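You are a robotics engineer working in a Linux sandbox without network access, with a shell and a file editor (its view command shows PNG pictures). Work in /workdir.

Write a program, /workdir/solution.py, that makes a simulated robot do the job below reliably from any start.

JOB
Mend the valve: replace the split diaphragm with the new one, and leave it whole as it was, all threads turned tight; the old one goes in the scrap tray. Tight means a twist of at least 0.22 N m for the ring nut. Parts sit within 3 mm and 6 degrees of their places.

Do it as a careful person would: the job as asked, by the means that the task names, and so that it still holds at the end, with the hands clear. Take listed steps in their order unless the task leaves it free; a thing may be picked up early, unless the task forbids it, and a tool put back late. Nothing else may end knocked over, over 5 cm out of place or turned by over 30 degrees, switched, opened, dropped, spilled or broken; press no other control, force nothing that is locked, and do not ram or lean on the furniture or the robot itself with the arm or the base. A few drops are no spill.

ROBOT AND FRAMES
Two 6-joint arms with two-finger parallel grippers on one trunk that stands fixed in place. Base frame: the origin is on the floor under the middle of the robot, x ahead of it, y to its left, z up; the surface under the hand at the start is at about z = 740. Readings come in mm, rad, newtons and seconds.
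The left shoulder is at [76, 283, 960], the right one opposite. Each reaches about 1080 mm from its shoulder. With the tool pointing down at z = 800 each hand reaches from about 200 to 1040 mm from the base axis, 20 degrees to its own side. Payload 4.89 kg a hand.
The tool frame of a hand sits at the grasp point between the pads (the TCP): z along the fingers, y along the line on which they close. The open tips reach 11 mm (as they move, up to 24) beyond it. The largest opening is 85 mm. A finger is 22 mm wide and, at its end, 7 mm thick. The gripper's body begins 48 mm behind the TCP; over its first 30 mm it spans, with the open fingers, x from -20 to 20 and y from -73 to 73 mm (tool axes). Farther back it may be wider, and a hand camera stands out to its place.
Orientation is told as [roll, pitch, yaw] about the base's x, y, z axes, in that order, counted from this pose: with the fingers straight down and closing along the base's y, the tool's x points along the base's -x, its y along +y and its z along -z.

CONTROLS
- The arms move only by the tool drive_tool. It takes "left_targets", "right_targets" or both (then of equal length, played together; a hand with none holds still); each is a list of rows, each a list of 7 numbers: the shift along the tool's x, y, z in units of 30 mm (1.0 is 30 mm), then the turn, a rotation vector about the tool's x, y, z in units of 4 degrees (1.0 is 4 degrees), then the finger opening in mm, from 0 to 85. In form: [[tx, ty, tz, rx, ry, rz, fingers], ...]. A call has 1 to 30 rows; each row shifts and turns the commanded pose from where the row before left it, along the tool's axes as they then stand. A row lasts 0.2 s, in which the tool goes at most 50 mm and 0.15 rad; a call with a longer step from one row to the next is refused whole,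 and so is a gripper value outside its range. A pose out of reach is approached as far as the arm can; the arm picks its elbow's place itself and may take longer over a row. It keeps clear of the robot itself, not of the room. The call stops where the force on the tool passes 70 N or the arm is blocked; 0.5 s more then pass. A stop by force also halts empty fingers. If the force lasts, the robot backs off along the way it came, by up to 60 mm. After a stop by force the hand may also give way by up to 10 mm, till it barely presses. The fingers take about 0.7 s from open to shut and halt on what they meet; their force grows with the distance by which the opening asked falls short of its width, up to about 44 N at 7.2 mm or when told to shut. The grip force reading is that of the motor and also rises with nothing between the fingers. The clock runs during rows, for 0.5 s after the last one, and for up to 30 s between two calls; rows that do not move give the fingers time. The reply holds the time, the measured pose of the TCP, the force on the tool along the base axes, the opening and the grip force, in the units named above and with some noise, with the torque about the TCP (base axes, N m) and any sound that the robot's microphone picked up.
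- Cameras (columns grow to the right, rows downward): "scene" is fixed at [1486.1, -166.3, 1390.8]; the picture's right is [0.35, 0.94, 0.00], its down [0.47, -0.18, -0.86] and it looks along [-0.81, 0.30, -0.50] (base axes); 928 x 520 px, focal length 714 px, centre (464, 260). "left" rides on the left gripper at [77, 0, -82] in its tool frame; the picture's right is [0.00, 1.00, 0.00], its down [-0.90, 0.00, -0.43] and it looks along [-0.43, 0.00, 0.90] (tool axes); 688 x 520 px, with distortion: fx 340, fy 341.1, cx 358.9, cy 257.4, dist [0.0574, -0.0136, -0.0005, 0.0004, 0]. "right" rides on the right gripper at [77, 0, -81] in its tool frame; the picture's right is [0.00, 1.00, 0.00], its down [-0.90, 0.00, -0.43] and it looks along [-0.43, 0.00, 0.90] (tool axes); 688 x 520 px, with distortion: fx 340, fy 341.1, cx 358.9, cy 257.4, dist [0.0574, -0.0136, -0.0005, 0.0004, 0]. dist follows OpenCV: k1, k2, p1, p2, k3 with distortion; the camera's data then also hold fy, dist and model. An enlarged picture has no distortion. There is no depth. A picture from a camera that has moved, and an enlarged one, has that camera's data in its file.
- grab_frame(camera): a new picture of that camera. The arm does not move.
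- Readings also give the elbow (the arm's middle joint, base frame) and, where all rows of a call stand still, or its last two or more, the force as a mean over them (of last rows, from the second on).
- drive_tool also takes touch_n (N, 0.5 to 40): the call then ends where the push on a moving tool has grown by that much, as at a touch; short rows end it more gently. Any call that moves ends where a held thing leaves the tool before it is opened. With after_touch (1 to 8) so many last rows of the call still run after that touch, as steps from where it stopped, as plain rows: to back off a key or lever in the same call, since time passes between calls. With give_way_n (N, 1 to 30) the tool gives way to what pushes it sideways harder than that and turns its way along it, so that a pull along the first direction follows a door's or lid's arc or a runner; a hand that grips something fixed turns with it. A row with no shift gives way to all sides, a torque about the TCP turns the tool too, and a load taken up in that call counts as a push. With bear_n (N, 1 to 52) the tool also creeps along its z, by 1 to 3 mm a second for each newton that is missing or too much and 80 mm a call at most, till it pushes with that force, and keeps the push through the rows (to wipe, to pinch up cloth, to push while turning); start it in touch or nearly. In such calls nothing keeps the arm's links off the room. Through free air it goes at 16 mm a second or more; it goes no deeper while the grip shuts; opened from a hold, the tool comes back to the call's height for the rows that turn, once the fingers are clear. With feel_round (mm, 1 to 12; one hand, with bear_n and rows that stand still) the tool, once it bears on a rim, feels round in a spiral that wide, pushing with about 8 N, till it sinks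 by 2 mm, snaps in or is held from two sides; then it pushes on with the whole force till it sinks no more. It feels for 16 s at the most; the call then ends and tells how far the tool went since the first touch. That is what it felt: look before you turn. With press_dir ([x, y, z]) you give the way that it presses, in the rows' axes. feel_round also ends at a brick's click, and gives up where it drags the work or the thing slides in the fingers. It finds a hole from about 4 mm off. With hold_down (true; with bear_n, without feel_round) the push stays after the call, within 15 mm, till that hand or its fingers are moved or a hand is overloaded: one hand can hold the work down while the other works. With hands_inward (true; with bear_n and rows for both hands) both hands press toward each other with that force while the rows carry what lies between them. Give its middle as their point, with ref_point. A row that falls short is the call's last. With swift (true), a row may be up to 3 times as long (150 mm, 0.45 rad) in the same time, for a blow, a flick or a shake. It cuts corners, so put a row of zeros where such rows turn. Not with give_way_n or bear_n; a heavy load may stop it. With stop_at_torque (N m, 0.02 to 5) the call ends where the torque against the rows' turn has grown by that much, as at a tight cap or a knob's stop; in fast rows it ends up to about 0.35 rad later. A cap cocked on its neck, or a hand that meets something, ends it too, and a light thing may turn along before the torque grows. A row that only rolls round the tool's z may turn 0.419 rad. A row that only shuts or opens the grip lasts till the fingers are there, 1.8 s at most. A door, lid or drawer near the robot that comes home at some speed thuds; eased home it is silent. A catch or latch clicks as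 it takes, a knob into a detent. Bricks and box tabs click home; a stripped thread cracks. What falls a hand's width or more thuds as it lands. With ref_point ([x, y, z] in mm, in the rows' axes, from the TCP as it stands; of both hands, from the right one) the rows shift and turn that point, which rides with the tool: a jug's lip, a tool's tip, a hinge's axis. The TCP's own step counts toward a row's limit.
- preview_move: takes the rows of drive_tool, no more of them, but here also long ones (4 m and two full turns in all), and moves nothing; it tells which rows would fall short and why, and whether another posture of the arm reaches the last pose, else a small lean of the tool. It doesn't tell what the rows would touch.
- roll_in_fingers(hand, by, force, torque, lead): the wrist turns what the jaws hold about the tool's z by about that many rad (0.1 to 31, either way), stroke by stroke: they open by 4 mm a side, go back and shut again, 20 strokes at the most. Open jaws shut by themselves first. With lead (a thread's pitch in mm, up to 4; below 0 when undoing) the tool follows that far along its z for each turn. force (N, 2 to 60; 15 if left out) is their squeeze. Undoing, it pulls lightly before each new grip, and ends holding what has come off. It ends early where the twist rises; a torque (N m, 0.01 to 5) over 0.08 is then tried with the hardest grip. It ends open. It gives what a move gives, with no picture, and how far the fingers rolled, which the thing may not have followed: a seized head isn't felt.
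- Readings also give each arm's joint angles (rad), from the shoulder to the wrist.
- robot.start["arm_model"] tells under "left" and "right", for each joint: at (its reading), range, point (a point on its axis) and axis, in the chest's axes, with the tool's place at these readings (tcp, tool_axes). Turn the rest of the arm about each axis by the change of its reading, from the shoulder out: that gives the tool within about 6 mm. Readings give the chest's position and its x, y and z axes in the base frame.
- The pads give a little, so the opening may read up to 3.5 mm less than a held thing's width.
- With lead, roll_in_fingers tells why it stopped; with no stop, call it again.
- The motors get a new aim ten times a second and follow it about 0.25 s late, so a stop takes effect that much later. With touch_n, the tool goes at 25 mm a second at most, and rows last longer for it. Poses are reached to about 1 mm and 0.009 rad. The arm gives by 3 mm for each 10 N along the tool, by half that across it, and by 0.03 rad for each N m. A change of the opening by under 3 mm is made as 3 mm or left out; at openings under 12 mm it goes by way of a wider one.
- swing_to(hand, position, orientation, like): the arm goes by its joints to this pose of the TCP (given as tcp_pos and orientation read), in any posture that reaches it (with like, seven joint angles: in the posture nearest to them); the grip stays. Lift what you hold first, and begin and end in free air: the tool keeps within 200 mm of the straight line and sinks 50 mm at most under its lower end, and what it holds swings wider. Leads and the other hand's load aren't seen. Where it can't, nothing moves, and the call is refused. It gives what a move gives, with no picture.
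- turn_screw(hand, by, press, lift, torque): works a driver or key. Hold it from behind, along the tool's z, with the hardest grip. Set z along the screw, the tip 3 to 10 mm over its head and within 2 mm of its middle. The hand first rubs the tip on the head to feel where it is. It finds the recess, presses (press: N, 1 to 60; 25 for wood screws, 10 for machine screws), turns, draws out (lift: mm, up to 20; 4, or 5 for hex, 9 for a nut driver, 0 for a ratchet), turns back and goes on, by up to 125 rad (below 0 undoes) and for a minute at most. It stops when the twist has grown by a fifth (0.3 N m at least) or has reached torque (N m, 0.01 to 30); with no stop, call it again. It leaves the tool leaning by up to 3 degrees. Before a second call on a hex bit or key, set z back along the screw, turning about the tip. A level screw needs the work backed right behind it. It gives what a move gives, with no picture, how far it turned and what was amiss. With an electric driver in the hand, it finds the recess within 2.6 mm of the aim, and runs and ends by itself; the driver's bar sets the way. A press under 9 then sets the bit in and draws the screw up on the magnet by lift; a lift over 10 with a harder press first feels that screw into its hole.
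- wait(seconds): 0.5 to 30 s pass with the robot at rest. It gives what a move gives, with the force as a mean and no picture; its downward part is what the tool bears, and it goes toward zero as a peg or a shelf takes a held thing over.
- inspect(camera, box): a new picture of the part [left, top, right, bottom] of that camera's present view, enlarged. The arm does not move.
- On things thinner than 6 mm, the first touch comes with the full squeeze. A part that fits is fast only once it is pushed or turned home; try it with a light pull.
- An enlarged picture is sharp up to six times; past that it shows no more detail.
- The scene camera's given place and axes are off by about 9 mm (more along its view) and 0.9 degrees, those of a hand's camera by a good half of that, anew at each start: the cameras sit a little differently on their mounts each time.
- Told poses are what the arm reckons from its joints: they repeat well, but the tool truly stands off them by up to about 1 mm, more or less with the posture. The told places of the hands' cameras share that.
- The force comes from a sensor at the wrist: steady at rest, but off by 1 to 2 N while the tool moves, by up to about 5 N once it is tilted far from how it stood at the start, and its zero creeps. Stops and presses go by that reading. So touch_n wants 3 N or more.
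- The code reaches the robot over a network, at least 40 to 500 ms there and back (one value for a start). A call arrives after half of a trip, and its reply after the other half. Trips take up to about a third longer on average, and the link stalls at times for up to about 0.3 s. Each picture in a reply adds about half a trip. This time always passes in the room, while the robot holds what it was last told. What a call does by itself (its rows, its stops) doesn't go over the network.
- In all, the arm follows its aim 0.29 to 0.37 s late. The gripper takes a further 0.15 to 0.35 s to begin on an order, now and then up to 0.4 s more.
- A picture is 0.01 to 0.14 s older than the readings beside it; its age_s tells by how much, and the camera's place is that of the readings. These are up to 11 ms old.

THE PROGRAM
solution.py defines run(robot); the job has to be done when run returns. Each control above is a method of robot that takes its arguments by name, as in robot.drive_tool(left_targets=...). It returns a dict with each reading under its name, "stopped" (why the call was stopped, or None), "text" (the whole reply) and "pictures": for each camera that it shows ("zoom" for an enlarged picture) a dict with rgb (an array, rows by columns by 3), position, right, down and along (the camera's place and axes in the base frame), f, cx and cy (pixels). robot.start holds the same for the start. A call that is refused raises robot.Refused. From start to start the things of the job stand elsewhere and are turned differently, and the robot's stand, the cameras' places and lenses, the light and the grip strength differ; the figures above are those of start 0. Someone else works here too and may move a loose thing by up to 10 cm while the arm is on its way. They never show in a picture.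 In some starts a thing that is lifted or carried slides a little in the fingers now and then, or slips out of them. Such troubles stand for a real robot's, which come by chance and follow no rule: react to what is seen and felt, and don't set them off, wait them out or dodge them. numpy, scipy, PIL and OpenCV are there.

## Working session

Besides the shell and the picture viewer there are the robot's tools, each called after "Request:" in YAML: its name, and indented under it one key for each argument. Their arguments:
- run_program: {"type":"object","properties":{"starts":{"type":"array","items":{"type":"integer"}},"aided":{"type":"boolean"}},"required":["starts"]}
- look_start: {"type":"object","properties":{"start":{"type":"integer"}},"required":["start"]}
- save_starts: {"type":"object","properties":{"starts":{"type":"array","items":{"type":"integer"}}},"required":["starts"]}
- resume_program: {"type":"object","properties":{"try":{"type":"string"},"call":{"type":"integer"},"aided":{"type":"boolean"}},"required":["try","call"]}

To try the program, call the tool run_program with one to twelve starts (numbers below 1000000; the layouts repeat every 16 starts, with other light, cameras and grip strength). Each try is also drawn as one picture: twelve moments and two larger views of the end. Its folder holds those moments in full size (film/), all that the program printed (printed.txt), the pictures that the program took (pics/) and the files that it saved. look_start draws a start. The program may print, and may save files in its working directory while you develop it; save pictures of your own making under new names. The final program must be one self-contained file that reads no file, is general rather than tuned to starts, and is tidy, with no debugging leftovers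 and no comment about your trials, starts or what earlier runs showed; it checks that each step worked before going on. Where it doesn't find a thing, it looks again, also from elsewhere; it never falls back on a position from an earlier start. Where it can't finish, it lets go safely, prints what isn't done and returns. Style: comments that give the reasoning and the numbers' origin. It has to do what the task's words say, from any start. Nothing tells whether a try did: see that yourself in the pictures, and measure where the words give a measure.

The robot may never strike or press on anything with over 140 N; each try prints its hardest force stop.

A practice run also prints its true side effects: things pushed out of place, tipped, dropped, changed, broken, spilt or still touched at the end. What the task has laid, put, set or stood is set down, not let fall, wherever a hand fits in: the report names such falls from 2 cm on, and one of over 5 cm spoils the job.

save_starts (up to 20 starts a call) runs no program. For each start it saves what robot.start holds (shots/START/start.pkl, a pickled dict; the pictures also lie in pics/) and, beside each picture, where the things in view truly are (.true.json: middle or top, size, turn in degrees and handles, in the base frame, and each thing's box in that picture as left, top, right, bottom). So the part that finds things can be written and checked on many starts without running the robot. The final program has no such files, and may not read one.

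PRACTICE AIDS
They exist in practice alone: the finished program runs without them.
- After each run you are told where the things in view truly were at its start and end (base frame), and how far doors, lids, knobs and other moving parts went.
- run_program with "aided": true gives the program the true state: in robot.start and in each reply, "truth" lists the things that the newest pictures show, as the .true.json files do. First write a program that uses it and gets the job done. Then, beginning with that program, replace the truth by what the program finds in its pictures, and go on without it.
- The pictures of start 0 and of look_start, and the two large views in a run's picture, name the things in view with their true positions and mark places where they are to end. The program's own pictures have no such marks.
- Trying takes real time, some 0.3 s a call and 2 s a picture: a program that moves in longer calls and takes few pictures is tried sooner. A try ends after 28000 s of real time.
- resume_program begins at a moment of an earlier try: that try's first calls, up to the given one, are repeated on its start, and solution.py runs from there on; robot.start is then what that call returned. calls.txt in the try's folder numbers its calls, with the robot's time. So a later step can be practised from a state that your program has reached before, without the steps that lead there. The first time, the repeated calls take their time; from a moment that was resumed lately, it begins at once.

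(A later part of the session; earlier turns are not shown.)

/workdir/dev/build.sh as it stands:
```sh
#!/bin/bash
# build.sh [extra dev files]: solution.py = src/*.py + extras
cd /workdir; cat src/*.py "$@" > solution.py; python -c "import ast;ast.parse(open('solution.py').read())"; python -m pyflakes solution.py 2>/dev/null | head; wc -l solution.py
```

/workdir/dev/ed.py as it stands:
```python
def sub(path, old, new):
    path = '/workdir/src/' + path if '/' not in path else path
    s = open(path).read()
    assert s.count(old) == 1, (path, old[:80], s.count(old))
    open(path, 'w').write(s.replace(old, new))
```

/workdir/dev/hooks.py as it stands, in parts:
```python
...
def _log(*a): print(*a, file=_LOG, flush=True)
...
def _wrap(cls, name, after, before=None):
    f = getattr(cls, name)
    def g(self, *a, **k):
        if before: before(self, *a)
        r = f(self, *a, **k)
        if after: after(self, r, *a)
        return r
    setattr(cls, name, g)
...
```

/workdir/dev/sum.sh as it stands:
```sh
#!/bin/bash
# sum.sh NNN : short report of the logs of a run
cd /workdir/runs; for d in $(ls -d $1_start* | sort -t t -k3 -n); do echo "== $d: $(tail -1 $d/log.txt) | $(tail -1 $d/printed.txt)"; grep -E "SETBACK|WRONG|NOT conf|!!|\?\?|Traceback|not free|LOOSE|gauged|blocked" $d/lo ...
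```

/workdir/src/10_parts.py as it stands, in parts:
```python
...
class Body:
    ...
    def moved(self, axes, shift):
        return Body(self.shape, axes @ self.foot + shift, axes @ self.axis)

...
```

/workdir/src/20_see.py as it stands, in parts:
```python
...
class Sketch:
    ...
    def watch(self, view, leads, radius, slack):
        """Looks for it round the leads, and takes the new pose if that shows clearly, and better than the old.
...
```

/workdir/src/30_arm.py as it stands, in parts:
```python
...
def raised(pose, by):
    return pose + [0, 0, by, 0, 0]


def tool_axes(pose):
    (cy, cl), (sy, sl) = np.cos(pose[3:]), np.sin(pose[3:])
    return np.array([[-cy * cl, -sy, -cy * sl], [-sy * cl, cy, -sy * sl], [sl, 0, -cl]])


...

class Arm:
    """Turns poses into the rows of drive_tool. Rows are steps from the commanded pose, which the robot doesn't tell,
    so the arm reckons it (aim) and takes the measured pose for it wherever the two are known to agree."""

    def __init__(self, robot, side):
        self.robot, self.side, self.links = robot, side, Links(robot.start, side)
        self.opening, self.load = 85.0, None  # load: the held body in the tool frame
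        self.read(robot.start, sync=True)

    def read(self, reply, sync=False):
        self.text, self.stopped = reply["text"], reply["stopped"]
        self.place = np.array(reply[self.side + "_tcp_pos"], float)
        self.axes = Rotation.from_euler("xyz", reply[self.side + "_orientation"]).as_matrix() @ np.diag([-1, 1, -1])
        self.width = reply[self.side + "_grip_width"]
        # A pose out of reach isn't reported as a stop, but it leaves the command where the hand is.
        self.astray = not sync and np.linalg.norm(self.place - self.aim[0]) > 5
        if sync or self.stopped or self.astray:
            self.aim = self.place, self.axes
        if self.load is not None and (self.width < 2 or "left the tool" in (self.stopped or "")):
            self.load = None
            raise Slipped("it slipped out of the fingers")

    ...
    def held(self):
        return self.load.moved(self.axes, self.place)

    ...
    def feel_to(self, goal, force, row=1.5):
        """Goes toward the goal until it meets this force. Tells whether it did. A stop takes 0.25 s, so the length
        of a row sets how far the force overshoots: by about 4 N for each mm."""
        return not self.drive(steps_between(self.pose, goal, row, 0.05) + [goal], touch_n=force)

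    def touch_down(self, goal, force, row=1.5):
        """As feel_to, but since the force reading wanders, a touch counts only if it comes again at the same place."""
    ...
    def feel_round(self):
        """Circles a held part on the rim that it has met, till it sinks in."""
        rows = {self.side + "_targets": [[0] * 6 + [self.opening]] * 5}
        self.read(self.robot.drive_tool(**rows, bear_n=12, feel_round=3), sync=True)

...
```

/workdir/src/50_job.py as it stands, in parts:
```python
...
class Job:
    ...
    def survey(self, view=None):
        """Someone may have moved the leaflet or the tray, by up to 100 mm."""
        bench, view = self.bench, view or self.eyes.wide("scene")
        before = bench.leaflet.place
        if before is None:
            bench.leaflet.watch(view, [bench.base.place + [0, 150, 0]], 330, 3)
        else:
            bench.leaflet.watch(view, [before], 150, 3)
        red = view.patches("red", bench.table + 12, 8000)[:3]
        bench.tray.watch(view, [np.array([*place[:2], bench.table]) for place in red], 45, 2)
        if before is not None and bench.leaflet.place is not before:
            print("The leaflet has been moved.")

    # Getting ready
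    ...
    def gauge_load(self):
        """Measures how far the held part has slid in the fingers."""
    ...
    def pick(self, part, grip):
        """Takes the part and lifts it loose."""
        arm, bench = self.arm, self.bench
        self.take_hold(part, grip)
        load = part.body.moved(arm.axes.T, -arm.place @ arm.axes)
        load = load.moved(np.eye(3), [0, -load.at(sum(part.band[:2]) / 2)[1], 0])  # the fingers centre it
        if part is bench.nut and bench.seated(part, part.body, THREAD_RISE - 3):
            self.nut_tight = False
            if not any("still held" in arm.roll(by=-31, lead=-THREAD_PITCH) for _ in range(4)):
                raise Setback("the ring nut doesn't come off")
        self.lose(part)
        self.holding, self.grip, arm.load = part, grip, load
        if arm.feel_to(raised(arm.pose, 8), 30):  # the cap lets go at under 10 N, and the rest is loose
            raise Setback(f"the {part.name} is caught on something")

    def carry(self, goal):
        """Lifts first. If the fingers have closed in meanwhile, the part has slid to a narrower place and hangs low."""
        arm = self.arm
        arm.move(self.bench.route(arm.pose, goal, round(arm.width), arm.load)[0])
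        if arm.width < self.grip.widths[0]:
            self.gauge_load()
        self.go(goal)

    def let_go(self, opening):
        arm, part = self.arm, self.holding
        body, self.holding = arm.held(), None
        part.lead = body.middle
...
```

```bash
cd /workdir; dev/sum.sh 015 230; tail -42 runs/015_start8/log.txt | cut -c1-250
```

```text
== 015_start0: end 684 calls, cpu 151.5854247 | Not done: the cap isn't on the valve.
    ?? #21 leaflet off by 14: [868.  366.5 741. ] y2 truth [879.0, 459.0, 873.0] y1.0
    !! #100 ring nut moved [900.0, 130.0, 800.0] y141.0 -> [900.0, 129.0, 807.0] y140.0 t0
   #181 spot [678.8  -6.5 745. ] not free
    !! #287 scrap tray moved [675.0, -6.0, 751.0] y141.0 -> [674.0, -11.0, 751.0] y142.0 t0
   #287 SETBACK it slipped out of the fingers at [669.8 133.1 867.1] stopped in row 6 (left hand): the held thing left the tool; the commanded pose i astray=True
   #325 SETBACK it slipped out of the fingers at [635.9 148.2 834.4] stopped in row 8 (left hand): the held thing left the tool; the commanded pose i astray=True
    !! #410 ring nut moved [900.0, 130.0, 801.0] y150.0 -> [900.0, 130.0, 796.0] y169.0 t0
   #468 SETBACK the hand was stopped on its way at [900.  132.4 859.1]  astray=True
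   #498 SETBACK the cap is caught on something at [900.7 130.8 867.7]  astray=True
   #539 SETBACK the hand was stopped on its way at [902.3 131.1 880. ]  astray=True
   #569 SETBACK the cap is caught on something at [900.9 130.6 869.2]  astray=True
   #612 SETBACK the hand was stopped on its way at [901.  130.1 880. ]  astray=True
   #640 SETBACK the cap is caught on something at [900.5 130.6 868. ]  astray=True
   #682 SETBACK the hand was stopped on its way at [901.  132.  859.4]  astray=True
== 015_start2: end 554 calls, cpu 114.52139314 | Not done: the cap isn't on the valve.
    !! #100 ring nut moved [900.0, 130.0, 799.0] y-40.0 -> [900.0, 130.0, 807.0] y140.0 t0
   #182 spot [688.   65.6 744.1] not free
    !! #297 ring nut moved [611.0, 169.0, 750.0] y151.0 -> [582.0, 128.0, 750.0] y148.0 t0
   #300 NOT confirmed ring nut None truth [582, 128, 750] t0 n=2 [t0 s0.04 c0.08 sc-49 | t180 s0.02 c0.11 sc-108]
   #403 SETBACK the hand was stopped on its way at [901.7 130.3 880.2]  astray=True
   #433 SETBACK the cap is caught on something at [901.2 129.4 867.4]  astray=True
   #476 SETBACK the hand was stopped on its way at [902.5 131.1 858.6]  astray=True
   #515 SETBACK the hand was stopped on its way at [902.  130.3 859.4]  astray=True
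   #552 SETBACK the hand was stopped on its way at [902.3 131.3 858.4]  astray=True
== 015_start4: end 639 calls, cpu 128.120256242 | Not done: the cap isn't on the valve.
    ?? #21 leaflet off by 14: [841.9 342.5 740.2] y13 truth [808.0, 430.0, 873.0] y13.0
    !! #96 ring nut moved [850.0, 180.0, 800.0] y140.0 -> [850.0, 180.0, 807.0] y140.0 t1
   #176 spot [743.6  63.7 744.2] not free
   #420 SETBACK the hand was stopped on its way at [849.7 180.7 870.1]  astray=True
   #450 SETBACK the cap is caught on something at [850.5 180.6 866.6]  astray=True
   #494 SETBACK the hand was stopped on its way at [850.1 181.3 879.8]  astray=True
   #524 SETBACK the cap is caught on something at [850.5 181.  865.8]  astray=True
   #565 SETBACK the hand was stopped on its way at [849.8 182.1 870.2]  astray=True
   #595 SETBACK the cap is caught on something at [850.3 180.6 866.9]  astray=True
   #637 SETBACK the hand was stopped on its way at [849.4 182.5 861.2]  astray=True
== 015_start7: end 588 calls, cpu 121.849277359 | Not done: the cap isn't on the valve.
    !! #100 ring nut moved [850.0, 130.0, 800.0] y140.0 -> [850.0, 130.0, 807.0] y140.0 t0
   #180 spot [599.5 -27.9 744.5] not free
   #270 gauged [850.1 130.4 821.2] t0 truth [850, 130, 821] t0 [t0 s0.76 c0.65 sc83]
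   #372 SETBACK the hand was stopped on its way at [850.  130.8 870.8]  astray=True
   #402 SETBACK the cap is caught on something at [850.  130.4 867.5]  astray=True
   #444 SETBACK the hand was stopped on its way at [850.3 130.2 870.4]  astray=True
   #471 SETBACK the cap is caught on something at [849.6 130.2 868.2]  astray=True
   #512 SETBACK the hand was stopped on its way at [850.3 130.3 870.2]  astray=True
   #542 SETBACK the cap is caught on something at [850.  130.2 867.9]  astray=True
   #586 SETBACK the hand was stopped on its way at [851.  129.9 869.8]  astray=True
== 015_start8: end 450 calls, cpu 72.789326427 | The valve is mended.
    !! #97 ring nut moved [850.0, 130.0, 800.0] y140.0 -> [850.0, 130.0, 807.0] y140.0 t1
   #174 spot [577.3 -43.  744.7] not free
   #366 SETBACK the hand was stopped on its way at [850.7 127.8 859.5]  astray=True
   #396 SETBACK the cap is caught on something at [849.8 129.1 867.8]  astray=True
== 015_start13: end 552 calls, cpu 106.918554399 | Not done: the cap isn't on the valve.
    !! #96 ring nut moved [900.0, 230.0, 800.0] y150.0 -> [900.0, 230.0, 807.0] y150.0 t1
   #366 SETBACK the hand was stopped on its way at [900.5 228.9 870.8]  astray=True
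   #402 SETBACK the hand was stopped on its way at [899.6 228.7 870.1]  astray=True
   #432 SETBACK the cap is caught on something at [900.6 228.4 866.5]  astray=True
   #476 SETBACK the hand was stopped on its way at [901.2 228.6 869.8]  astray=True
   #506 SETBACK the cap is caught on something at [900.7 228.5 867.5]  astray=True
   #550 SETBACK the hand was stopped on its way at [900.8 228.1 870.3]  astray=True
#272 t=727 cpu=40 fit ring nut
   #276 ok ring nut [619.3  98.  750. ] t0 truth [620, 99, 750] t0 n=2 [t1 s0.79 c0.88 sc279 | t179 s0.30 c0.86 sc-4]
   #285 hold yaw=0 lean=0->0 off=[-0.1  0.3  0. ] w=52.8
   #294 let go [849.7 129.6 798.8] t0 truth [850, 130, 801] t0 lean=0
   #301 ok ring nut [849.7 128.7 801.6] t0 truth [850, 130, 801] t0 n=2 [t0 s0.78 c0.87 sc208]
#301 t=795 cpu=43 tighten ring nut
   #310 hold yaw=0 lean=0->0 off=[0.3 0.8 1.2] w=52.4
    #311 roll_in_fingers t=884 p=[850.2, 129.5, 811.6] F=[-0.2, -0.5, -0.4] w=65.7  ['fingers rolled: 18.5']
    #312 roll_in_fingers t=907 p=[850.4, 129.4, 812.1] F=[-0.5, -0.7, -1.0] w=65.9 the twist at the wrist rose to the torque asked for ['fingers rolled: 0.506']
   #319 ok ring nut [849.7 128.7 795. ] t0 truth [850, 130, 795] t0 n=2 [t1 s0.81 c0.85 sc225]
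#319 t=921 cpu=45 fit coil
   #323 ok coil [700.1 -13.2 758. ] t0 truth [700, -12, 758] t0 n=2 [t0 s0.80 c0.88 sc360 | t180 s0.80 c0.87 sc353]
   #332 hold yaw=0 lean=0->0 off=[-0.4 -1.2  0.9] w=37.2
   #341 let go [850.3 128.9 823. ] t0 truth [850, 129, 823] t1 lean=-0
   #348 ok coil [849.7 128.7 823.7] t0 truth [850, 129, 823] t0 n=2 [t0 s0.86 c0.85 sc369]
#348 t=989 cpu=47 fit cap
   #352 ok cap [700.3  98.3 747.5] t0 truth [700, 99, 747] t0 n=2 [t1 s0.84 c0.92 sc176 | t180 s0.56 c0.91 sc92]
   #358 hold yaw=0 lean=0->0 off=[ 0.1 -0.  -0.4] w=28.0
    #362 drive_tool t=1025 p=[849.1, 129.1, 867.5] F=[-5.8, 0.9, 19.0] w=28.0  ['heard: snap']
   #364 let go [850.  129.1 846.6] t0 truth [850, 129, 848] t0 lean=-0
   #366 SETBACK the hand was stopped on its way at [850.7 127.8 859.5]  astray=True
#367 t=1035 cpu=49 find cap
   #378 examine [850.  129.1 846.6] [849.4 128.2 849.1] t0 sup=0.74 col=0.48 sc=141  truth [850, 129, 848] t0 n=3
   #382 ok cap [849.4 128.1 848.4] t0 truth [850, 129, 848] t0 n=2 [t1 s0.75 c0.89 sc143 | t179 s0.53 c0.88 sc74]
#382 t=1075 cpu=58 fit cap
   #386 ok cap [849.4 128.1 848.5] t0 truth [850, 129, 848] t0 n=2 [t1 s0.77 c0.90 sc155 | t180 s0.55 c0.89 sc81]
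   #395 hold yaw=0 lean=0->0 off=[0.4 1.  0.7] w=28.0
   #396 SETBACK the cap is caught on something at [849.8 129.1 867.8]  astray=True
    #397 drive_tool t=1106 p=[849.1, 128.2, 906.5] F=[-0.7, -0.4, -0.8] w=28.0  ['heard: pop']
   #399 let go [849.1 128.7 854.9] t0 truth [849, 128, 855] t0 lean=0
#402 t=1118 cpu=60 find cap
   #413 examine [849.1 128.7 854.9] [849.7 128.3 849.8] t0 sup=0.74 col=0.48 sc=145  truth [850, 129, 850] t0 n=3
   #417 ok cap [849.8 128.3 850.2] t0 truth [850, 129, 850] t0 n=2 [t1 s0.81 c0.89 sc161 | t179 s0.57 c0.88 sc88]
#417 t=1154 cpu=69 fit cap
   #421 ok cap [849.7 128.4 850.1] t0 truth [850, 129, 850] t0 n=2 [t1 s0.71 c0.90 sc136 | t180 s0.51 c0.89 sc71]
   #430 hold yaw=0 lean=0->0 off=[0.4 0.9 0.9] w=28.0
    #437 drive_tool t=1200 p=[849.9, 129.3, 868.2] F=[-1.0, 0.2, 1.9] w=28.0 stopped in row 21 (left hand): the force on the tool changed by as much as was asked; the  ['heard: snap']
   #438 let go [849.7 129.3 848.7] t1 truth [850, 129, 848] t0 lean=-0
   #445 ok cap [849.7 128.7 848.7] t0 truth [850, 129, 848] t0 n=2 [t1 s0.73 c0.90 sc139]
#445 t=1216 cpu=72 check split diaphragm
   #449 ok split diaphragm [572.1 -43.3 757.2] t0 truth [572, -42, 757] t0 n=2 [t0 s0.77 c0.73 sc171 | t179 s0.07 c0.20 sc-34]
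end 450 calls, cpu 72.789326427
```

```bash
cd /workdir; sed -n 355,372p runs/015_start8/calls.txt; cat > dev/x_cap.py <<'E'

def run(robot):
    np.set_printoptions(precision=1, suppress=True, linewidth=200)
    class R:
        start=robot.start
        def __getattr__(s,n):
            def f(**k):
                r=getattr(robot,n)(**k)
                rows=k.get('left_targets',[])
                print(n,len(rows),'dz=%.1f'%sum(x[2]*30 for x in rows),{a:b for a,b in k.items() if a!='left_targets'},'t',r['clock'],r['left_tcp_pos'],'F',r['left_ft_force'],'w',r['left_grip_width'],(r['stopped'] or '')[:260],[l for l in r['text'].split('\n') if 'heard' in l])
                return r
            return f
    r=R(); z=lambda n,d,o=0:[[0,0,d/30,0,0,0,o]]*n
    print(robot.start['left_tcp_pos'],robot.start['left_ft_force'])
    r.drive_tool(left_targets=z(22,2),touch_n=22)
    r.wait(seconds=1)
    r.drive_tool(left_targets=z(15,2),touch_n=22)
    r.wait(seconds=1)
    r.drive_tool(left_targets=z(15,2),touch_n=22)
    r.wait(seconds=1)
    r.drive_tool(left_targets=z(6,2))
    r.wait(seconds=1)
    r.drive_tool(left_targets=z(6,-2))
    r.wait(seconds=1)
    for i in range(12):
        r.drive_tool(left_targets=z(1,-1.5))
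    r.drive_tool(left_targets=z(20,1),touch_n=5)
    r.drive_tool(left_targets=z(10,0),bear_n=20)
    r.wait(seconds=1)
    r.drive_tool(left_targets=z(2,0,42))
    r.wait(seconds=1)
E
cp dev/x_cap.py solution.py
```

```text
355 1004.0 s drive_tool
356 1005.8 s drive_tool
357 1008.4 s drive_tool
358 1010.2 s drive_tool
359 1012.4 s drive_tool
360 1015.8 s drive_tool
361 1020.0 s drive_tool
362 1025.0 s drive_tool
363 1027.5 s drive_tool
364 1029.5 s drive_tool
365 1031.9 s drive_tool
366 1033.7 s drive_tool
367 1035.1 s drive_tool
368 1035.3 s grab_frame
369 1038.2 s drive_tool
370 1041.6 s drive_tool
371 1041.8 s grab_frame
372 1044.1 s drive_tool
```

Request:
resume_program:
  try: "015_start8"
  call: 363

```text
start 8: the program crashed; ended at 1028 s after 0 calls; force stops 0; side effects: wv coil is still touched; wv keeper is still touched; picture: runs/016_start8/film.png
truly, at the start (base frame, mm): new diaphragm middle [750.0, 50.0, 754.0], turned 28.0 degrees; solenoid coil middle [850.0, 130.0, 823.0], turned 0.0 degrees; ring nut middle [850.0, 130.0, 795.0], turned 0.0 degrees; retaining cap middle [850.0, 130.0, 848.0], turned 0.0 degrees; scrap tray top [573.0, -41.0, 744.0], turned 27.0 degrees; leaflet middle [881.0, 328.0, 873.0], turned 7.0 degrees; scrap tray middle [573.0, -41.0, 751.0], turned 27.0 degrees
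truly, at the end (base frame, mm): new diaphragm middle [850.0, 129.0, 801.0], turned 28.0 degrees; solenoid coil middle [850.0, 129.0, 823.0], turned 0.0 degrees; ring nut middle [850.0, 130.0, 795.0], turned 111.0 degrees; retaining cap middle [850.0, 129.0, 848.0], turned 0.0 degrees; split diaphragm middle [572.0, -42.0, 757.0], turned 0.0 degrees; scrap tray top [573.0, -41.0, 744.0], turned 27.0 degrees; leaflet middle [881.0, 328.0, 873.0], turned 7.0 degrees; scrap tray middle [573.0, -41.0, 751.0], turned 27.0 degrees
Traceback (most recent call last):
  File "solution.py", line 3, in run
    np.set_printoptions(precision=1, suppress=True, linewidth=200)
    ^^
NameError: name 'np' is not defined
```

```bash
cd /workdir; (echo "import numpy as np"; cat dev/x_cap.py) > solution.py
```

```text
(no output)
```

Request:
resume_program:
  try: "015_start8"
  call: 361

```text
start 8: the program ran to its end; ended at 1068 s after 27 calls; force stops 0; side effects: none; picture: runs/017_start8/film.png
truly, at the start (base frame, mm): new diaphragm middle [750.0, 50.0, 754.0], turned 28.0 degrees; solenoid coil middle [850.0, 130.0, 823.0], turned 0.0 degrees; ring nut middle [850.0, 130.0, 795.0], turned 0.0 degrees; retaining cap middle [850.0, 130.0, 848.0], turned 0.0 degrees; scrap tray top [573.0, -41.0, 744.0], turned 27.0 degrees; leaflet middle [881.0, 328.0, 873.0], turned 7.0 degrees; scrap tray middle [573.0, -41.0, 751.0], turned 27.0 degrees
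truly, at the end (base frame, mm): new diaphragm middle [850.0, 129.0, 801.0], turned 28.0 degrees; solenoid coil middle [850.0, 129.0, 823.0], turned 0.0 degrees; ring nut middle [850.0, 130.0, 795.0], turned 111.0 degrees; retaining cap middle [850.0, 129.0, 848.0], turned 0.0 degrees; split diaphragm middle [572.0, -42.0, 757.0], turned 0.0 degrees; scrap tray top [573.0, -41.0, 744.0], turned 27.0 degrees; leaflet middle [881.0, 328.0, 873.0], turned 7.0 degrees; scrap tray middle [573.0, -41.0, 751.0], turned 27.0 degrees
l got []
wait 0 dz=0.0 {'seconds': 1} t 1030.8 [849.5, 129.1, 866.7] F [-0.8, 0.0, -1.0] w 28.0  []
drive_tool 15 dz=30.0 {'touch_n': 22} t 1033.1 [849.5, 129.1, 866.6] F [-1.9, 0.0, 2.6] w 28.0 stopped in row 8 (left hand): the force on the tool changed by as much as was asked; the commanded pose now lies on the row's line, as far along as the tool got []
wait 0 dz=0.0 {'seconds': 1} t 1034.9 [849.5, 129.1, 866.6] F [-1.2, 0.1, 2.7] w 28.0  []
drive_tool 6 dz=12.0 {} t 1036.9 [849.5, 129.1, 866.5] F [-5.8, 1.3, 22.2] w 28.0  []
wait 0 dz=0.0 {'seconds': 1} t 1038.6 [849.5, 129.1, 866.5] F [-5.7, 1.6, 22.5] w 28.0  []
drive_tool 6 dz=-12.0 {} t 1040.6 [849.5, 129.1, 866.6] F [-1.5, 0.0, 2.5] w 28.0  []
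wait 0 dz=0.0 {'seconds': 1} t 1042.3 [849.5, 129.1, 866.6] F [-1.2, -0.1, 2.3] w 28.0  []
drive_tool 1 dz=-1.5 {} t 1043.3 [849.5, 129.1, 866.6] F [-0.7, 0.0, -1.5] w 28.0  []
drive_tool 1 dz=-1.5 {} t 1044.3 [849.6, 129.1, 866.6] F [-1.0, -0.4, -5.1] w 28.0  []
drive_tool 1 dz=-1.5 {} t 1045.3 [849.6, 129.1, 866.6] F [-1.4, -0.8, -10.6] w 28.0  []
drive_tool 1 dz=-1.5 {} t 1046.3 [849.6, 129.1, 866.6] F [-2.2, -0.3, -14.1] w 28.0  []
drive_tool 1 dz=-1.5 {} t 1047.3 [849.6, 129.1, 866.6] F [-2.3, -0.7, -19.3] w 28.0  []
drive_tool 1 dz=-1.5 {} t 1048.3 [849.7, 129.7, 875.2] F [-0.7, 0.0, -1.0] w 28.0  ['heard: pop']
drive_tool 1 dz=-1.5 {} t 1049.3 [849.5, 129.4, 875.8] F [-0.6, -0.3, -0.6] w 28.0  []
drive_tool 1 dz=-1.5 {} t 1050.3 [849.6, 129.4, 878.0] F [-1.1, -0.6, -1.1] w 28.0  []
drive_tool 1 dz=-1.5 {} t 1051.3 [849.5, 129.6, 879.0] F [-0.8, -0.7, -0.9] w 28.0  []
drive_tool 1 dz=-1.5 {} t 1052.3 [849.4, 129.5, 881.2] F [-0.6, -0.6, -1.2] w 28.0  []
drive_tool 1 dz=-1.5 {} t 1053.3 [849.6, 129.3, 882.2] F [-0.6, -0.2, -0.9] w 28.0  []
drive_tool 1 dz=-1.5 {} t 1054.3 [849.5, 129.4, 884.1] F [-0.6, -0.3, -0.9] w 28.0  []
drive_tool 20 dz=20.0 {'touch_n': 5} t 1059.2 [849.6, 129.2, 867.5] F [-1.4, -0.7, 0.3] w 28.0 stopped in row 20 (left hand): the force on the tool changed by as much as was asked; the commanded pose now lies on the row's line, as far along as the tool got []
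drive_tool 10 dz=0.0 {'bear_n': 20} t 1062.0 [849.6, 129.0, 866.3] F [-5.3, 0.7, 19.5] w 28.0  ['heard: snap']
wait 0 dz=0.0 {'seconds': 1} t 1063.7 [849.6, 129.0, 866.3] F [-5.2, 0.9, 18.9] w 28.0  []
drive_tool 2 dz=0.0 {} t 1065.7 [850.2, 128.8, 866.0] F [-0.8, -0.5, -0.6] w 42.0  []
wait 0 dz=0.0 {'seconds': 1} t 1067.5 [850.2, 128.8, 865.9] F [-1.0, -1.0, -0.7] w 42.0  []
```

```bash
cd /workdir; grep -c "snap" runs/015*/log.txt; grep -c "let go .* 84[6-9]\.\|let go .* 85[01]\." runs/015*/log.txt; sed -n '/fit guide tube/,/fit ring nut/p' runs/015_start0/log.txt | cut -c1-250; head -4 runs/015*/log.txt | grep -v '^#\|^$' | cut -c1-220
```

```text
runs/015_start0/log.txt:4
runs/015_start13/log.txt:4
runs/015_start2/log.txt:4
runs/015_start4/log.txt:4
runs/015_start7/log.txt:4
runs/015_start8/log.txt:2
runs/015_start0/log.txt:3
runs/015_start13/log.txt:2
runs/015_start2/log.txt:2
runs/015_start4/log.txt:2
runs/015_start7/log.txt:3
runs/015_start8/log.txt:2
#272 t=751 cpu=43 fit guide tube
   #276 ok guide tube [669.8 132.7 770.1] t0 truth [669, 131, 769] t0 n=2 [t0 s0.80 c0.75 sc277 | t179 s0.09 c0.26 sc-83]
   #285 hold yaw=0 lean=0->0 off=[ 0.4 -0.1  0.4] w=20.7
    !! #287 scrap tray moved [675.0, -6.0, 751.0] y141.0 -> [674.0, -11.0, 751.0] y142.0 t0
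    #287 drive_tool t=787 p=[669.8, 133.1, 867.1] F=[-0.1, 0.6, 0.0] w=0.0 stopped in row 6 (left hand): the held thing left the tool; the commanded pose is now the  []
   #287 SETBACK it slipped out of the fingers at [669.8 133.1 867.1] stopped in row 6 (left hand): the held thing left the tool; the commanded pose i astray=True
#289 t=792 cpu=44 find guide tube
   #300 examine [706.9  69.5 753. ] [704.3  64.5 755.4] t104 sup=0.70 col=0.80 sc=402  truth [704, 63, 754] t103 n=3
   #304 ok guide tube [704.3  64.4 755.3] t104 truth [704, 63, 754] t103 n=2 [t104 s0.81 c0.78 sc338 | t77 s0.34 c0.53 sc16]
#304 t=837 cpu=58 check plunger
   #308 ok plunger [900.5 131.  822.5] t0 truth [901, 131, 822] t0 n=2 [t0 s0.84 c0.75 sc122]
#308 t=849 cpu=58 fit guide tube
   #312 ok guide tube [704.4  64.3 755.2] t104 truth [704, 63, 754] t103 n=2 [t104 s0.77 c0.78 sc318 | t77 s0.32 c0.53 sc8]
   #322 hold yaw=80 lean=0->1 off=[0.3 0.2 0.1] w=20.4
    #325 drive_tool t=894 p=[635.9, 148.2, 834.4] F=[0.5, 0.2, 0.7] w=0.0 stopped in row 8 (left hand): the held thing left the tool; the commanded pose is now the  []
   #325 SETBACK it slipped out of the fingers at [635.9 148.2 834.4] stopped in row 8 (left hand): the held thing left the tool; the commanded pose i astray=True
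#327 t=899 cpu=62 find guide tube
   #338 examine [660.8 162.1 753. ] [661.1 161.9 769.9] t0 sup=0.74 col=0.71 sc=359  truth [661, 161, 769] t0 n=3
   #342 ok guide tube [661.2 161.7 769.7] t0 truth [661, 161, 769] t0 n=2 [t0 s0.77 c0.73 sc254 | t180 s0.08 c0.26 sc-85]
#342 t=944 cpu=72 check plunger
   #346 ok plunger [900.5 131.  822.5] t0 truth [901, 131, 822] t0 n=2 [t0 s0.84 c0.74 sc120]
#346 t=955 cpu=73 fit guide tube
   #350 ok guide tube [661.1 162.  770.3] t0 truth [661, 161, 769] t0 n=2 [t0 s0.80 c0.74 sc277 | t179 s0.09 c0.26 sc-84]
   #359 hold yaw=0 lean=0->0 off=[ 0.1 -0.5  1.2] w=20.7
   #367 let go [900.4 130.4 822.7] t1 truth [900, 130, 821] t0 lean=-0
   #374 ok guide tube [900.5 131.  821.9] t0 truth [900, 130, 821] t0 n=2 [t0 s0.81 c0.71 sc277]
#374 t=1027 cpu=76 fit ring nut
==> runs/015_start0/log.txt <==
   valve [900.5 131.  741. ] yaw 0.0  truth [900, 130, 848] t0 mount [-3.7 -2.3 -1.7] [ 0.1  0.3 -0.4] wall 601 
   leaflet [868.  366.5 741. ] 2 [([879.0, 459.0, 873.0], 1.0)] tray [678.8  -6.5 741. ] -40 [([675.0, -6.0, 751.0], 141.0)]
==> runs/015_start13/log.txt <==
   valve [900.3 228.5 740.1] yaw 0.0  truth [900, 230, 848] t0 mount [ 1.8 -2.4  1.9] [-0.4 -0.2  0.3] wall 693 
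   leaflet [767.8 306.5 740.1] 5 [([760.0, 403.0, 873.0], 5.0)] tray [816.7  64.4 740.1] -23 [([818.0, 64.0, 751.0], 157.0)]
==> runs/015_start2/log.txt <==
   valve [901.3 129.8 740.1] yaw 0.0  truth [900, 130, 848] t0 mount [ 2.1 -2.5  8.9] [-0.4  0.6 -0. ] wall 586 
   leaflet [914.8 226.3 740.1] 5 [([905.0, 321.0, 873.0], 5.0)] tray [688.   65.6 740.1] 22 [([689.0, 69.0, 751.0], 24.0)]
==> runs/015_start4/log.txt <==
   valve [849.9 181.  740.2] yaw 0.0  truth [850, 180, 848] t0 mount [-2.8 -3.4  1.2] [ 0.1 -0.6 -0.3] wall 631 
   leaflet [841.9 342.5 740.2] 13 [([808.0, 430.0, 873.0], 13.0)] tray [743.6  63.7 740.2] 75 [([743.0, 61.0, 751.0], -105.0)]
==> runs/015_start7/log.txt <==
   valve [850.2 130.4 740.5] yaw 0.0  truth [850, 130, 848] t0 mount [ 2.1 -0.3 -3.8] [-0.2  1.  -0.3] wall 610 
   leaflet [863.2 254.9 740.5] 13 [([846.0, 347.0, 873.0], 12.0)] tray [599.5 -27.9 740.5] 8 [([605.0, -26.0, 751.0], 9.0)]
==> runs/015_start8/log.txt <==
   valve [849.7 128.7 740.7] yaw 0.0  truth [850, 130, 848] t0 mount [-2.8  2.1 -1.8] [-0.3  0.  -0.2] wall 584 
   leaflet [891.2 233.7 740.7] 7 [([881.0, 328.0, 873.0], 7.0)] tray [577.3 -43.  740.7] 26 [([573.0, -41.0, 751.0], 27.0)]
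```

View /workdir/runs/015_start0/film.png

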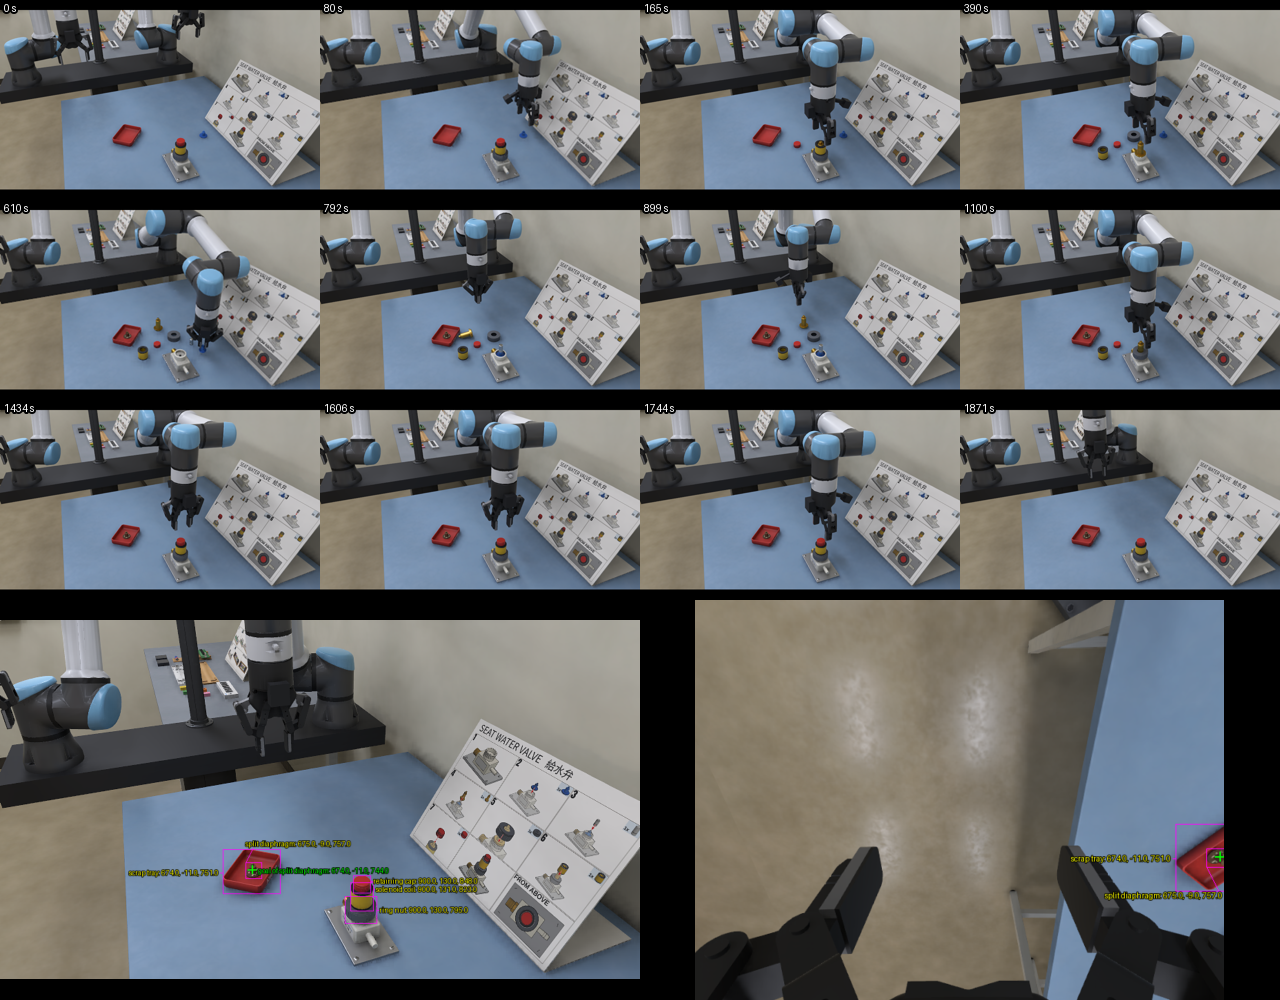

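```bash
cd /workdir; cat > /tmp/e2.py <<'E'
exec(open('/workdir/dev/ed.py').read())
sub('30_arm.py','''        self.astray = not sync and np.linalg.norm(self.place - self.aim[0]) > 5
''','''        give = GIVE * np.linalg.norm(reply[self.side + "_ft_force"])
        self.astray = not sync and np.linalg.norm(self.place - self.aim[0]) > 5 + give
''')
sub('30_arm.py','''class Arm:
''','''GIVE = 0.8  # mm for each newton: how far the stretched arm lags behind its command when it pushes or pulls


class Arm:
''')
sub('30_arm.py','''        self.text, self.stopped = reply["text"], reply["stopped"]
''','''        self.stopped = reply["stopped"]
''')
sub('30_arm.py','''        """Goes toward the goal until it meets this force. Tells whether it did. A stop takes 0.25 s, so the length
        of a row sets how far the force overshoots: by about 4 N for each mm."""''','''        """Goes toward the goal until it meets this force. Tells whether it did. A stop takes 0.25 s, so the length
        of a row sets how far the force overshoots: by about 3 N for each mm."""''')
sub('50_job.py','''        if arm.feel_to(raised(arm.pose, 8), 30):  # the cap lets go at under 10 N, and the rest is loose
''','''        force = SNAP if part is bench.cap else 10  # all other parts are loose
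        if arm.feel_to(raised(arm.pose, 3 + GIVE * force), force):
''')
sub('50_job.py','''        arm = self.arm
        for _ in range(3):
            arm.touch_down(raised(home, -12), 22 if self.holding is self.bench.cap else 10, row=2)
            if arm.held().foot[2] > seat[2] + 1:
                self.gauge_load()
            if arm.held().foot[2] < seat[2] + 1.3:
                return True
            arm.feel_round()
''','''        arm, snaps = self.arm, self.holding is self.bench.cap
        force = SNAP if snaps else 10
        for _ in range(3):
            deep = raised(home, -6 - GIVE * force)
            arm.touch_down(deep, force, row=2)
            if arm.held().foot[2] > seat[2] + 1:
                self.gauge_load()
            if arm.held().foot[2] < seat[2] + 1.3:
                if not snaps:
                    return True
                fast = arm.feel_to(raised(arm.pose, 8), 4, row=0.8)  # a light pull tells whether it has snapped on
                arm.touch_down(deep, force, row=2)
                if fast:
                    return True
            arm.feel_round()
''')
sub('50_job.py','''TIGHT = ''','''SNAP = 32  # N: the cap snaps on and off at about 20, and push fits need 30 at the most
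TIGHT = ''')
sub('50_job.py','''        if before is not None and bench.leaflet.place is not before:
            print("The leaflet has been moved.")
''','')
sub('50_job.py','''        before = bench.leaflet.place
        if before is None:
            bench.leaflet.watch(view, [bench.base.place + [0, 150, 0]], 330, 3)
        else:
            bench.leaflet.watch(view, [before], 150, 3)
''','''        if bench.leaflet.place is None:
            bench.leaflet.watch(view, [bench.base.place + [0, 150, 0]], 330, 3)
        else:
            bench.leaflet.watch(view, [bench.leaflet.place], 150, 3)
''')
E
python /tmp/e2.py
cat > dev/inject.py <<'E'


# ---------------- practice only: let parts fall on purpose, to exercise the recovery ----------------
_P_DROP, _MAX_DROPS = 0.55, 7
_RNG = []; _DROPS = Counter(); _LEFT = [None]
def _picked(j, r, part, grip):
    if not _RNG: _RNG.append(np.random.default_rng(int(abs(sum(j.robot.start['left_tcp_pos'])) * 1000) + _SEED))
    go = _RNG[0].random() < _P_DROP and _DROPS[part.name] < 2 and sum(_DROPS.values()) < _MAX_DROPS
    _LEFT[0] = _RNG[0].uniform(15, 110) if go else None
_SEED = 0
_wrap(Job, 'pick', _picked)
_drive = Arm.drive
def _drive2(self, poses, **options):
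    if self.load is None or _LEFT[0] is None or options: return _drive(self, poses, **options)
    way = np.cumsum(np.linalg.norm(np.diff([self.pose[:3]] + [p[:3] for p in poses], axis=0), axis=1))
    k = int(np.searchsorted(way, _LEFT[0]))
    if k >= len(poses):
        _LEFT[0] -= way[-1]; return _drive(self, poses)
    _LEFT[0] = None; part = _J[0].holding; _DROPS[part.name] += 1
    rows = []
    for i, pose in enumerate((poses + poses[-1:] * 12)[:k + 3] + [(poses + poses[-1:] * 12)[k + 2]] * 8):
        (place, axes), self.aim = self.aim, (pose[:3], tool_axes(pose))
        twist = Rotation.from_matrix(axes.T @ self.aim[1]).as_rotvec(degrees=True)
        rows.append([float(v) for v in (*(pose[:3] - place) @ axes / 30, *twist / 4, min(85, self.width + 14) if k <= i < k + 5 else 0)])
    _log(f'   #{_N[0]} INJECT {part.name}')
    for first in range(0, len(rows), 30): r = self.robot.drive_tool(left_targets=rows[first:first + 30])
    r = self.robot.drive_tool(left_targets=[[0] * 7] * 3)
    self.read(r, sync=True)
    return True
Arm.drive = _drive2
E
dev/build.sh dev/hooks.py dev/inject.py; sed -i 's/SETBACK|WRONG/INJECT|SETBACK|WRONG/; s/| cut -c1/| grep -v "ring nut moved.*80[0-9].0\\]" | cut -c1/' dev/sum.sh
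```

```text
1713 solution.py
```

Request:
run_program:
  starts: [1,3,5,6,9,10,12,14,15,20,29,18]
  aided: true

```text
start 1: the simulator could not run this start; take another

start 3: the simulator could not run this start; take another

start 5: the program ran to its end; ended at 1845 s after 622 calls; force stops 0; side effects: none; picture: runs/018_start5/film.png
truly, at the start (base frame, mm): new diaphragm middle [787.0, 41.0, 754.0], turned -38.0 degrees; solenoid coil middle [900.0, 130.0, 823.0], turned 0.0 degrees; ring nut middle [900.0, 130.0, 795.0], turned 0.0 degrees; retaining cap middle [900.0, 130.0, 848.0], turned 0.0 degrees; scrap tray top [646.0, 101.0, 744.0], turned 106.0 degrees; scrap tray middle [646.0, 101.0, 751.0], turned 106.0 degrees; leaflet middle [916.0, 437.0, 873.0], turned 5.0 degrees
truly, at the end (base frame, mm): new diaphragm middle [900.0, 130.0, 801.0], turned -37.0 degrees; plunger middle [901.0, 130.0, 822.0], turned 17.0 degrees; solenoid coil middle [900.0, 130.0, 823.0], turned -2.0 degrees; ring nut middle [900.0, 130.0, 795.0], turned 137.0 degrees; retaining cap middle [900.0, 130.0, 848.0], turned 11.0 degrees; split diaphragm middle [645.0, 101.0, 757.0], turned 10.0 degrees; scrap tray top [646.0, 101.0, 744.0], turned 106.0 degrees; scrap tray middle [646.0, 101.0, 751.0], turned 106.0 degrees
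Setback: cap: it slipped out of the fingers.
Setback: cap: it slipped out of the fingers.
Setback: coil: it slipped out of the fingers.
Setback: coil: it slipped out of the fingers.
Setback: ring nut: it slipped out of the fingers.
Setback: guide tube: it slipped out of the fingers.
Setback: guide tube: it slipped out of the fingers.
The valve is mended.

start 6: the simulator could not run this start; take another

start 9: the program did not end by itself; ended at 44 s after 18 calls; force stops 0; side effects: wv keeper is still touched; picture: runs/018_start9/film.png
truly, at the start (base frame, mm): new diaphragm middle [649.0, 71.0, 754.0], turned -127.0 degrees; solenoid coil middle [850.0, 180.0, 823.0], turned 0.0 degrees; ring nut middle [850.0, 180.0, 795.0], turned 0.0 degrees; retaining cap middle [850.0, 180.0, 848.0], turned 0.0 degrees; scrap tray top [542.0, 165.0, 744.0], turned -1.0 degrees; leaflet middle [878.0, 406.0, 873.0], turned 17.0 degrees
truly, at the end (base frame, mm): new diaphragm middle [649.0, 71.0, 754.0], turned -127.0 degrees; solenoid coil middle [850.0, 180.0, 823.0], turned 0.0 degrees; ring nut middle [850.0, 180.0, 795.0], turned 0.0 degrees; retaining cap middle [850.0, 180.0, 848.0], turned 0.0 degrees; scrap tray top [542.0, 165.0, 744.0], turned -1.0 degrees; leaflet middle [878.0, 406.0, 873.0], turned 17.0 degrees; scrap tray middle [542.0, 165.0, 751.0], turned -1.0 degrees

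start 10: the program ran to its end; ended at 1948 s after 657 calls; force stops 0; side effects: none; picture: runs/018_start10/film.png
truly, at the start (base frame, mm): new diaphragm middle [741.0, 137.0, 754.0], turned 143.0 degrees; solenoid coil middle [900.0, 130.0, 823.0], turned 0.0 degrees; ring nut middle [900.0, 130.0, 795.0], turned 0.0 degrees; retaining cap middle [900.0, 130.0, 848.0], turned 0.0 degrees; scrap tray top [757.0, 22.0, 744.0], turned 16.0 degrees; leaflet middle [924.0, 341.0, 873.0], turned 12.0 degrees; scrap tray middle [757.0, 22.0, 751.0], turned 16.0 degrees
truly, at the end (base frame, mm): new diaphragm middle [900.0, 129.0, 801.0], turned 131.0 degrees; plunger middle [900.0, 129.0, 822.0], turned -6.0 degrees; guide tube middle [900.0, 129.0, 821.0], turned 1.0 degrees; solenoid coil middle [900.0, 130.0, 823.0], turned 0.0 degrees; ring nut middle [900.0, 130.0, 795.0], turned 155.0 degrees; retaining cap middle [900.0, 129.0, 848.0], turned 0.0 degrees; split diaphragm middle [754.0, 22.0, 757.0], turned 26.0 degrees; scrap tray top [757.0, 22.0, 744.0], turned 16.0 degrees; scrap tray middle [757.0, 22.0, 751.0], turned 16.0 degrees; leaflet middle [924.0, 341.0, 873.0], turned 12.0 degrees
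Setback: ring nut: it slipped out of the fingers.
Setback: ring nut: it slipped out of the fingers.
Setback: split diaphragm: it slipped out of the fingers.
Setback: split diaphragm: it slipped out of the fingers.
Setback: new diaphragm: it slipped out of the fingers.
Setback: new diaphragm: it slipped out of the fingers.
Setback: plunger: it slipped out of the fingers.
The valve is mended.

start 12: the simulator could not run this start; take another

start 14: the simulator could not run this start; take another

start 15: the program ran to its end; ended at 2563 s after 801 calls; force stops 0; side effects: none; picture: runs/018_start15/film.png
truly, at the start (base frame, mm): new diaphragm middle [741.0, 90.0, 754.0], turned -31.0 degrees; solenoid coil middle [850.0, 180.0, 823.0], turned 0.0 degrees; ring nut middle [850.0, 180.0, 795.0], turned 0.0 degrees; retaining cap middle [850.0, 180.0, 848.0], turned 0.0 degrees; scrap tray top [601.0, 69.0, 744.0], turned -109.0 degrees; scrap tray middle [601.0, 69.0, 751.0], turned -109.0 degrees
truly, at the end (base frame, mm): new diaphragm middle [746.0, 78.0, 754.0], turned -29.0 degrees; plunger middle [826.0, 42.0, 754.0], turned -9.0 degrees; guide tube middle [510.0, 218.0, 769.0], turned -105.0 degrees; solenoid coil middle [579.0, 320.0, 758.0], turned 42.0 degrees; ring nut middle [651.0, 199.0, 750.0], turned 107.0 degrees; retaining cap middle [720.0, 159.0, 747.0], turned -1.0 degrees; split diaphragm middle [736.0, 103.0, 760.0], turned -158.0 degrees; scrap tray top [601.0, 69.0, 744.0], turned -109.0 degrees; scrap tray middle [601.0, 69.0, 751.0], turned -109.0 degrees
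Setback: coil: it slipped out of the fingers.
Setback: ring nut: it slipped out of the fingers.
Setback: guide tube: it slipped out of the fingers.
Setback: guide tube: it slipped out of the fingers.
Setback: plunger: it slipped out of the fingers.
Setback: split diaphragm: it slipped out of the fingers.
Setback: the split diaphragm is nowhere to be seen.
Setback: the split diaphragm is nowhere to be seen.
Setback: the split diaphragm is nowhere to be seen.
Setback: the split diaphragm is nowhere to be seen.
Not done: the new diaphragm isn't on the valve; the plunger isn't on the valve; the guide tube isn't on the valve; the ring nut isn't on the valve; the coil isn't on the valve; the cap isn't on the valve; the split diaphragm isn't in the scrap tray; the ring nut isn't tight.

start 20: the simulator could not run this start; take another

start 29: the simulator could not run this start; take another

start 18: the program ran to its end; ended at 1723 s after 626 calls; force stops 0; side effects: none; picture: runs/018_start18/film.png
truly, at the start (base frame, mm): new diaphragm middle [788.0, 167.0, 754.0], turned -152.0 degrees; solenoid coil middle [900.0, 130.0, 823.0], turned 0.0 degrees; ring nut middle [900.0, 130.0, 795.0], turned 0.0 degrees; retaining cap middle [900.0, 130.0, 848.0], turned 0.0 degrees; scrap tray top [689.0, 69.0, 744.0], turned 24.0 degrees; scrap tray middle [689.0, 69.0, 751.0], turned 24.0 degrees; leaflet middle [905.0, 321.0, 873.0], turned 5.0 degrees
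truly, at the end (base frame, mm): new diaphragm middle [900.0, 129.0, 801.0], turned -156.0 degrees; plunger middle [900.0, 129.0, 822.0], turned -10.0 degrees; guide tube middle [588.0, -92.0, 769.0], turned 13.0 degrees; solenoid coil middle [730.0, -41.0, 758.0], turned 0.0 degrees; ring nut middle [600.0, 160.0, 750.0], turned 143.0 degrees; retaining cap middle [800.0, -1.0, 747.0], turned 0.0 degrees; split diaphragm middle [688.0, 68.0, 757.0], turned 3.0 degrees; scrap tray top [689.0, 69.0, 744.0], turned 24.0 degrees; scrap tray middle [689.0, 69.0, 751.0], turned 24.0 degrees; leaflet middle [905.0, 321.0, 873.0], turned 5.0 degrees
Setback: ring nut: it slipped out of the fingers.
Setback: ring nut: it slipped out of the fingers.
Setback: guide tube: it slipped out of the fingers.
Setback: guide tube: it slipped out of the fingers.
Setback: guide tube: it slipped out of the fingers.
Setback: new diaphragm: it slipped out of the fingers.
Setback: new diaphragm: it slipped out of the fingers.
Setback: plunger: it slipped out of the fingers.
Setback: guide tube: it slipped out of the fingers.
Not done: the guide tube isn't on the valve; the ring nut isn't on the valve; the coil isn't on the valve; the cap isn't on the valve; the ring nut isn't tight.
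```

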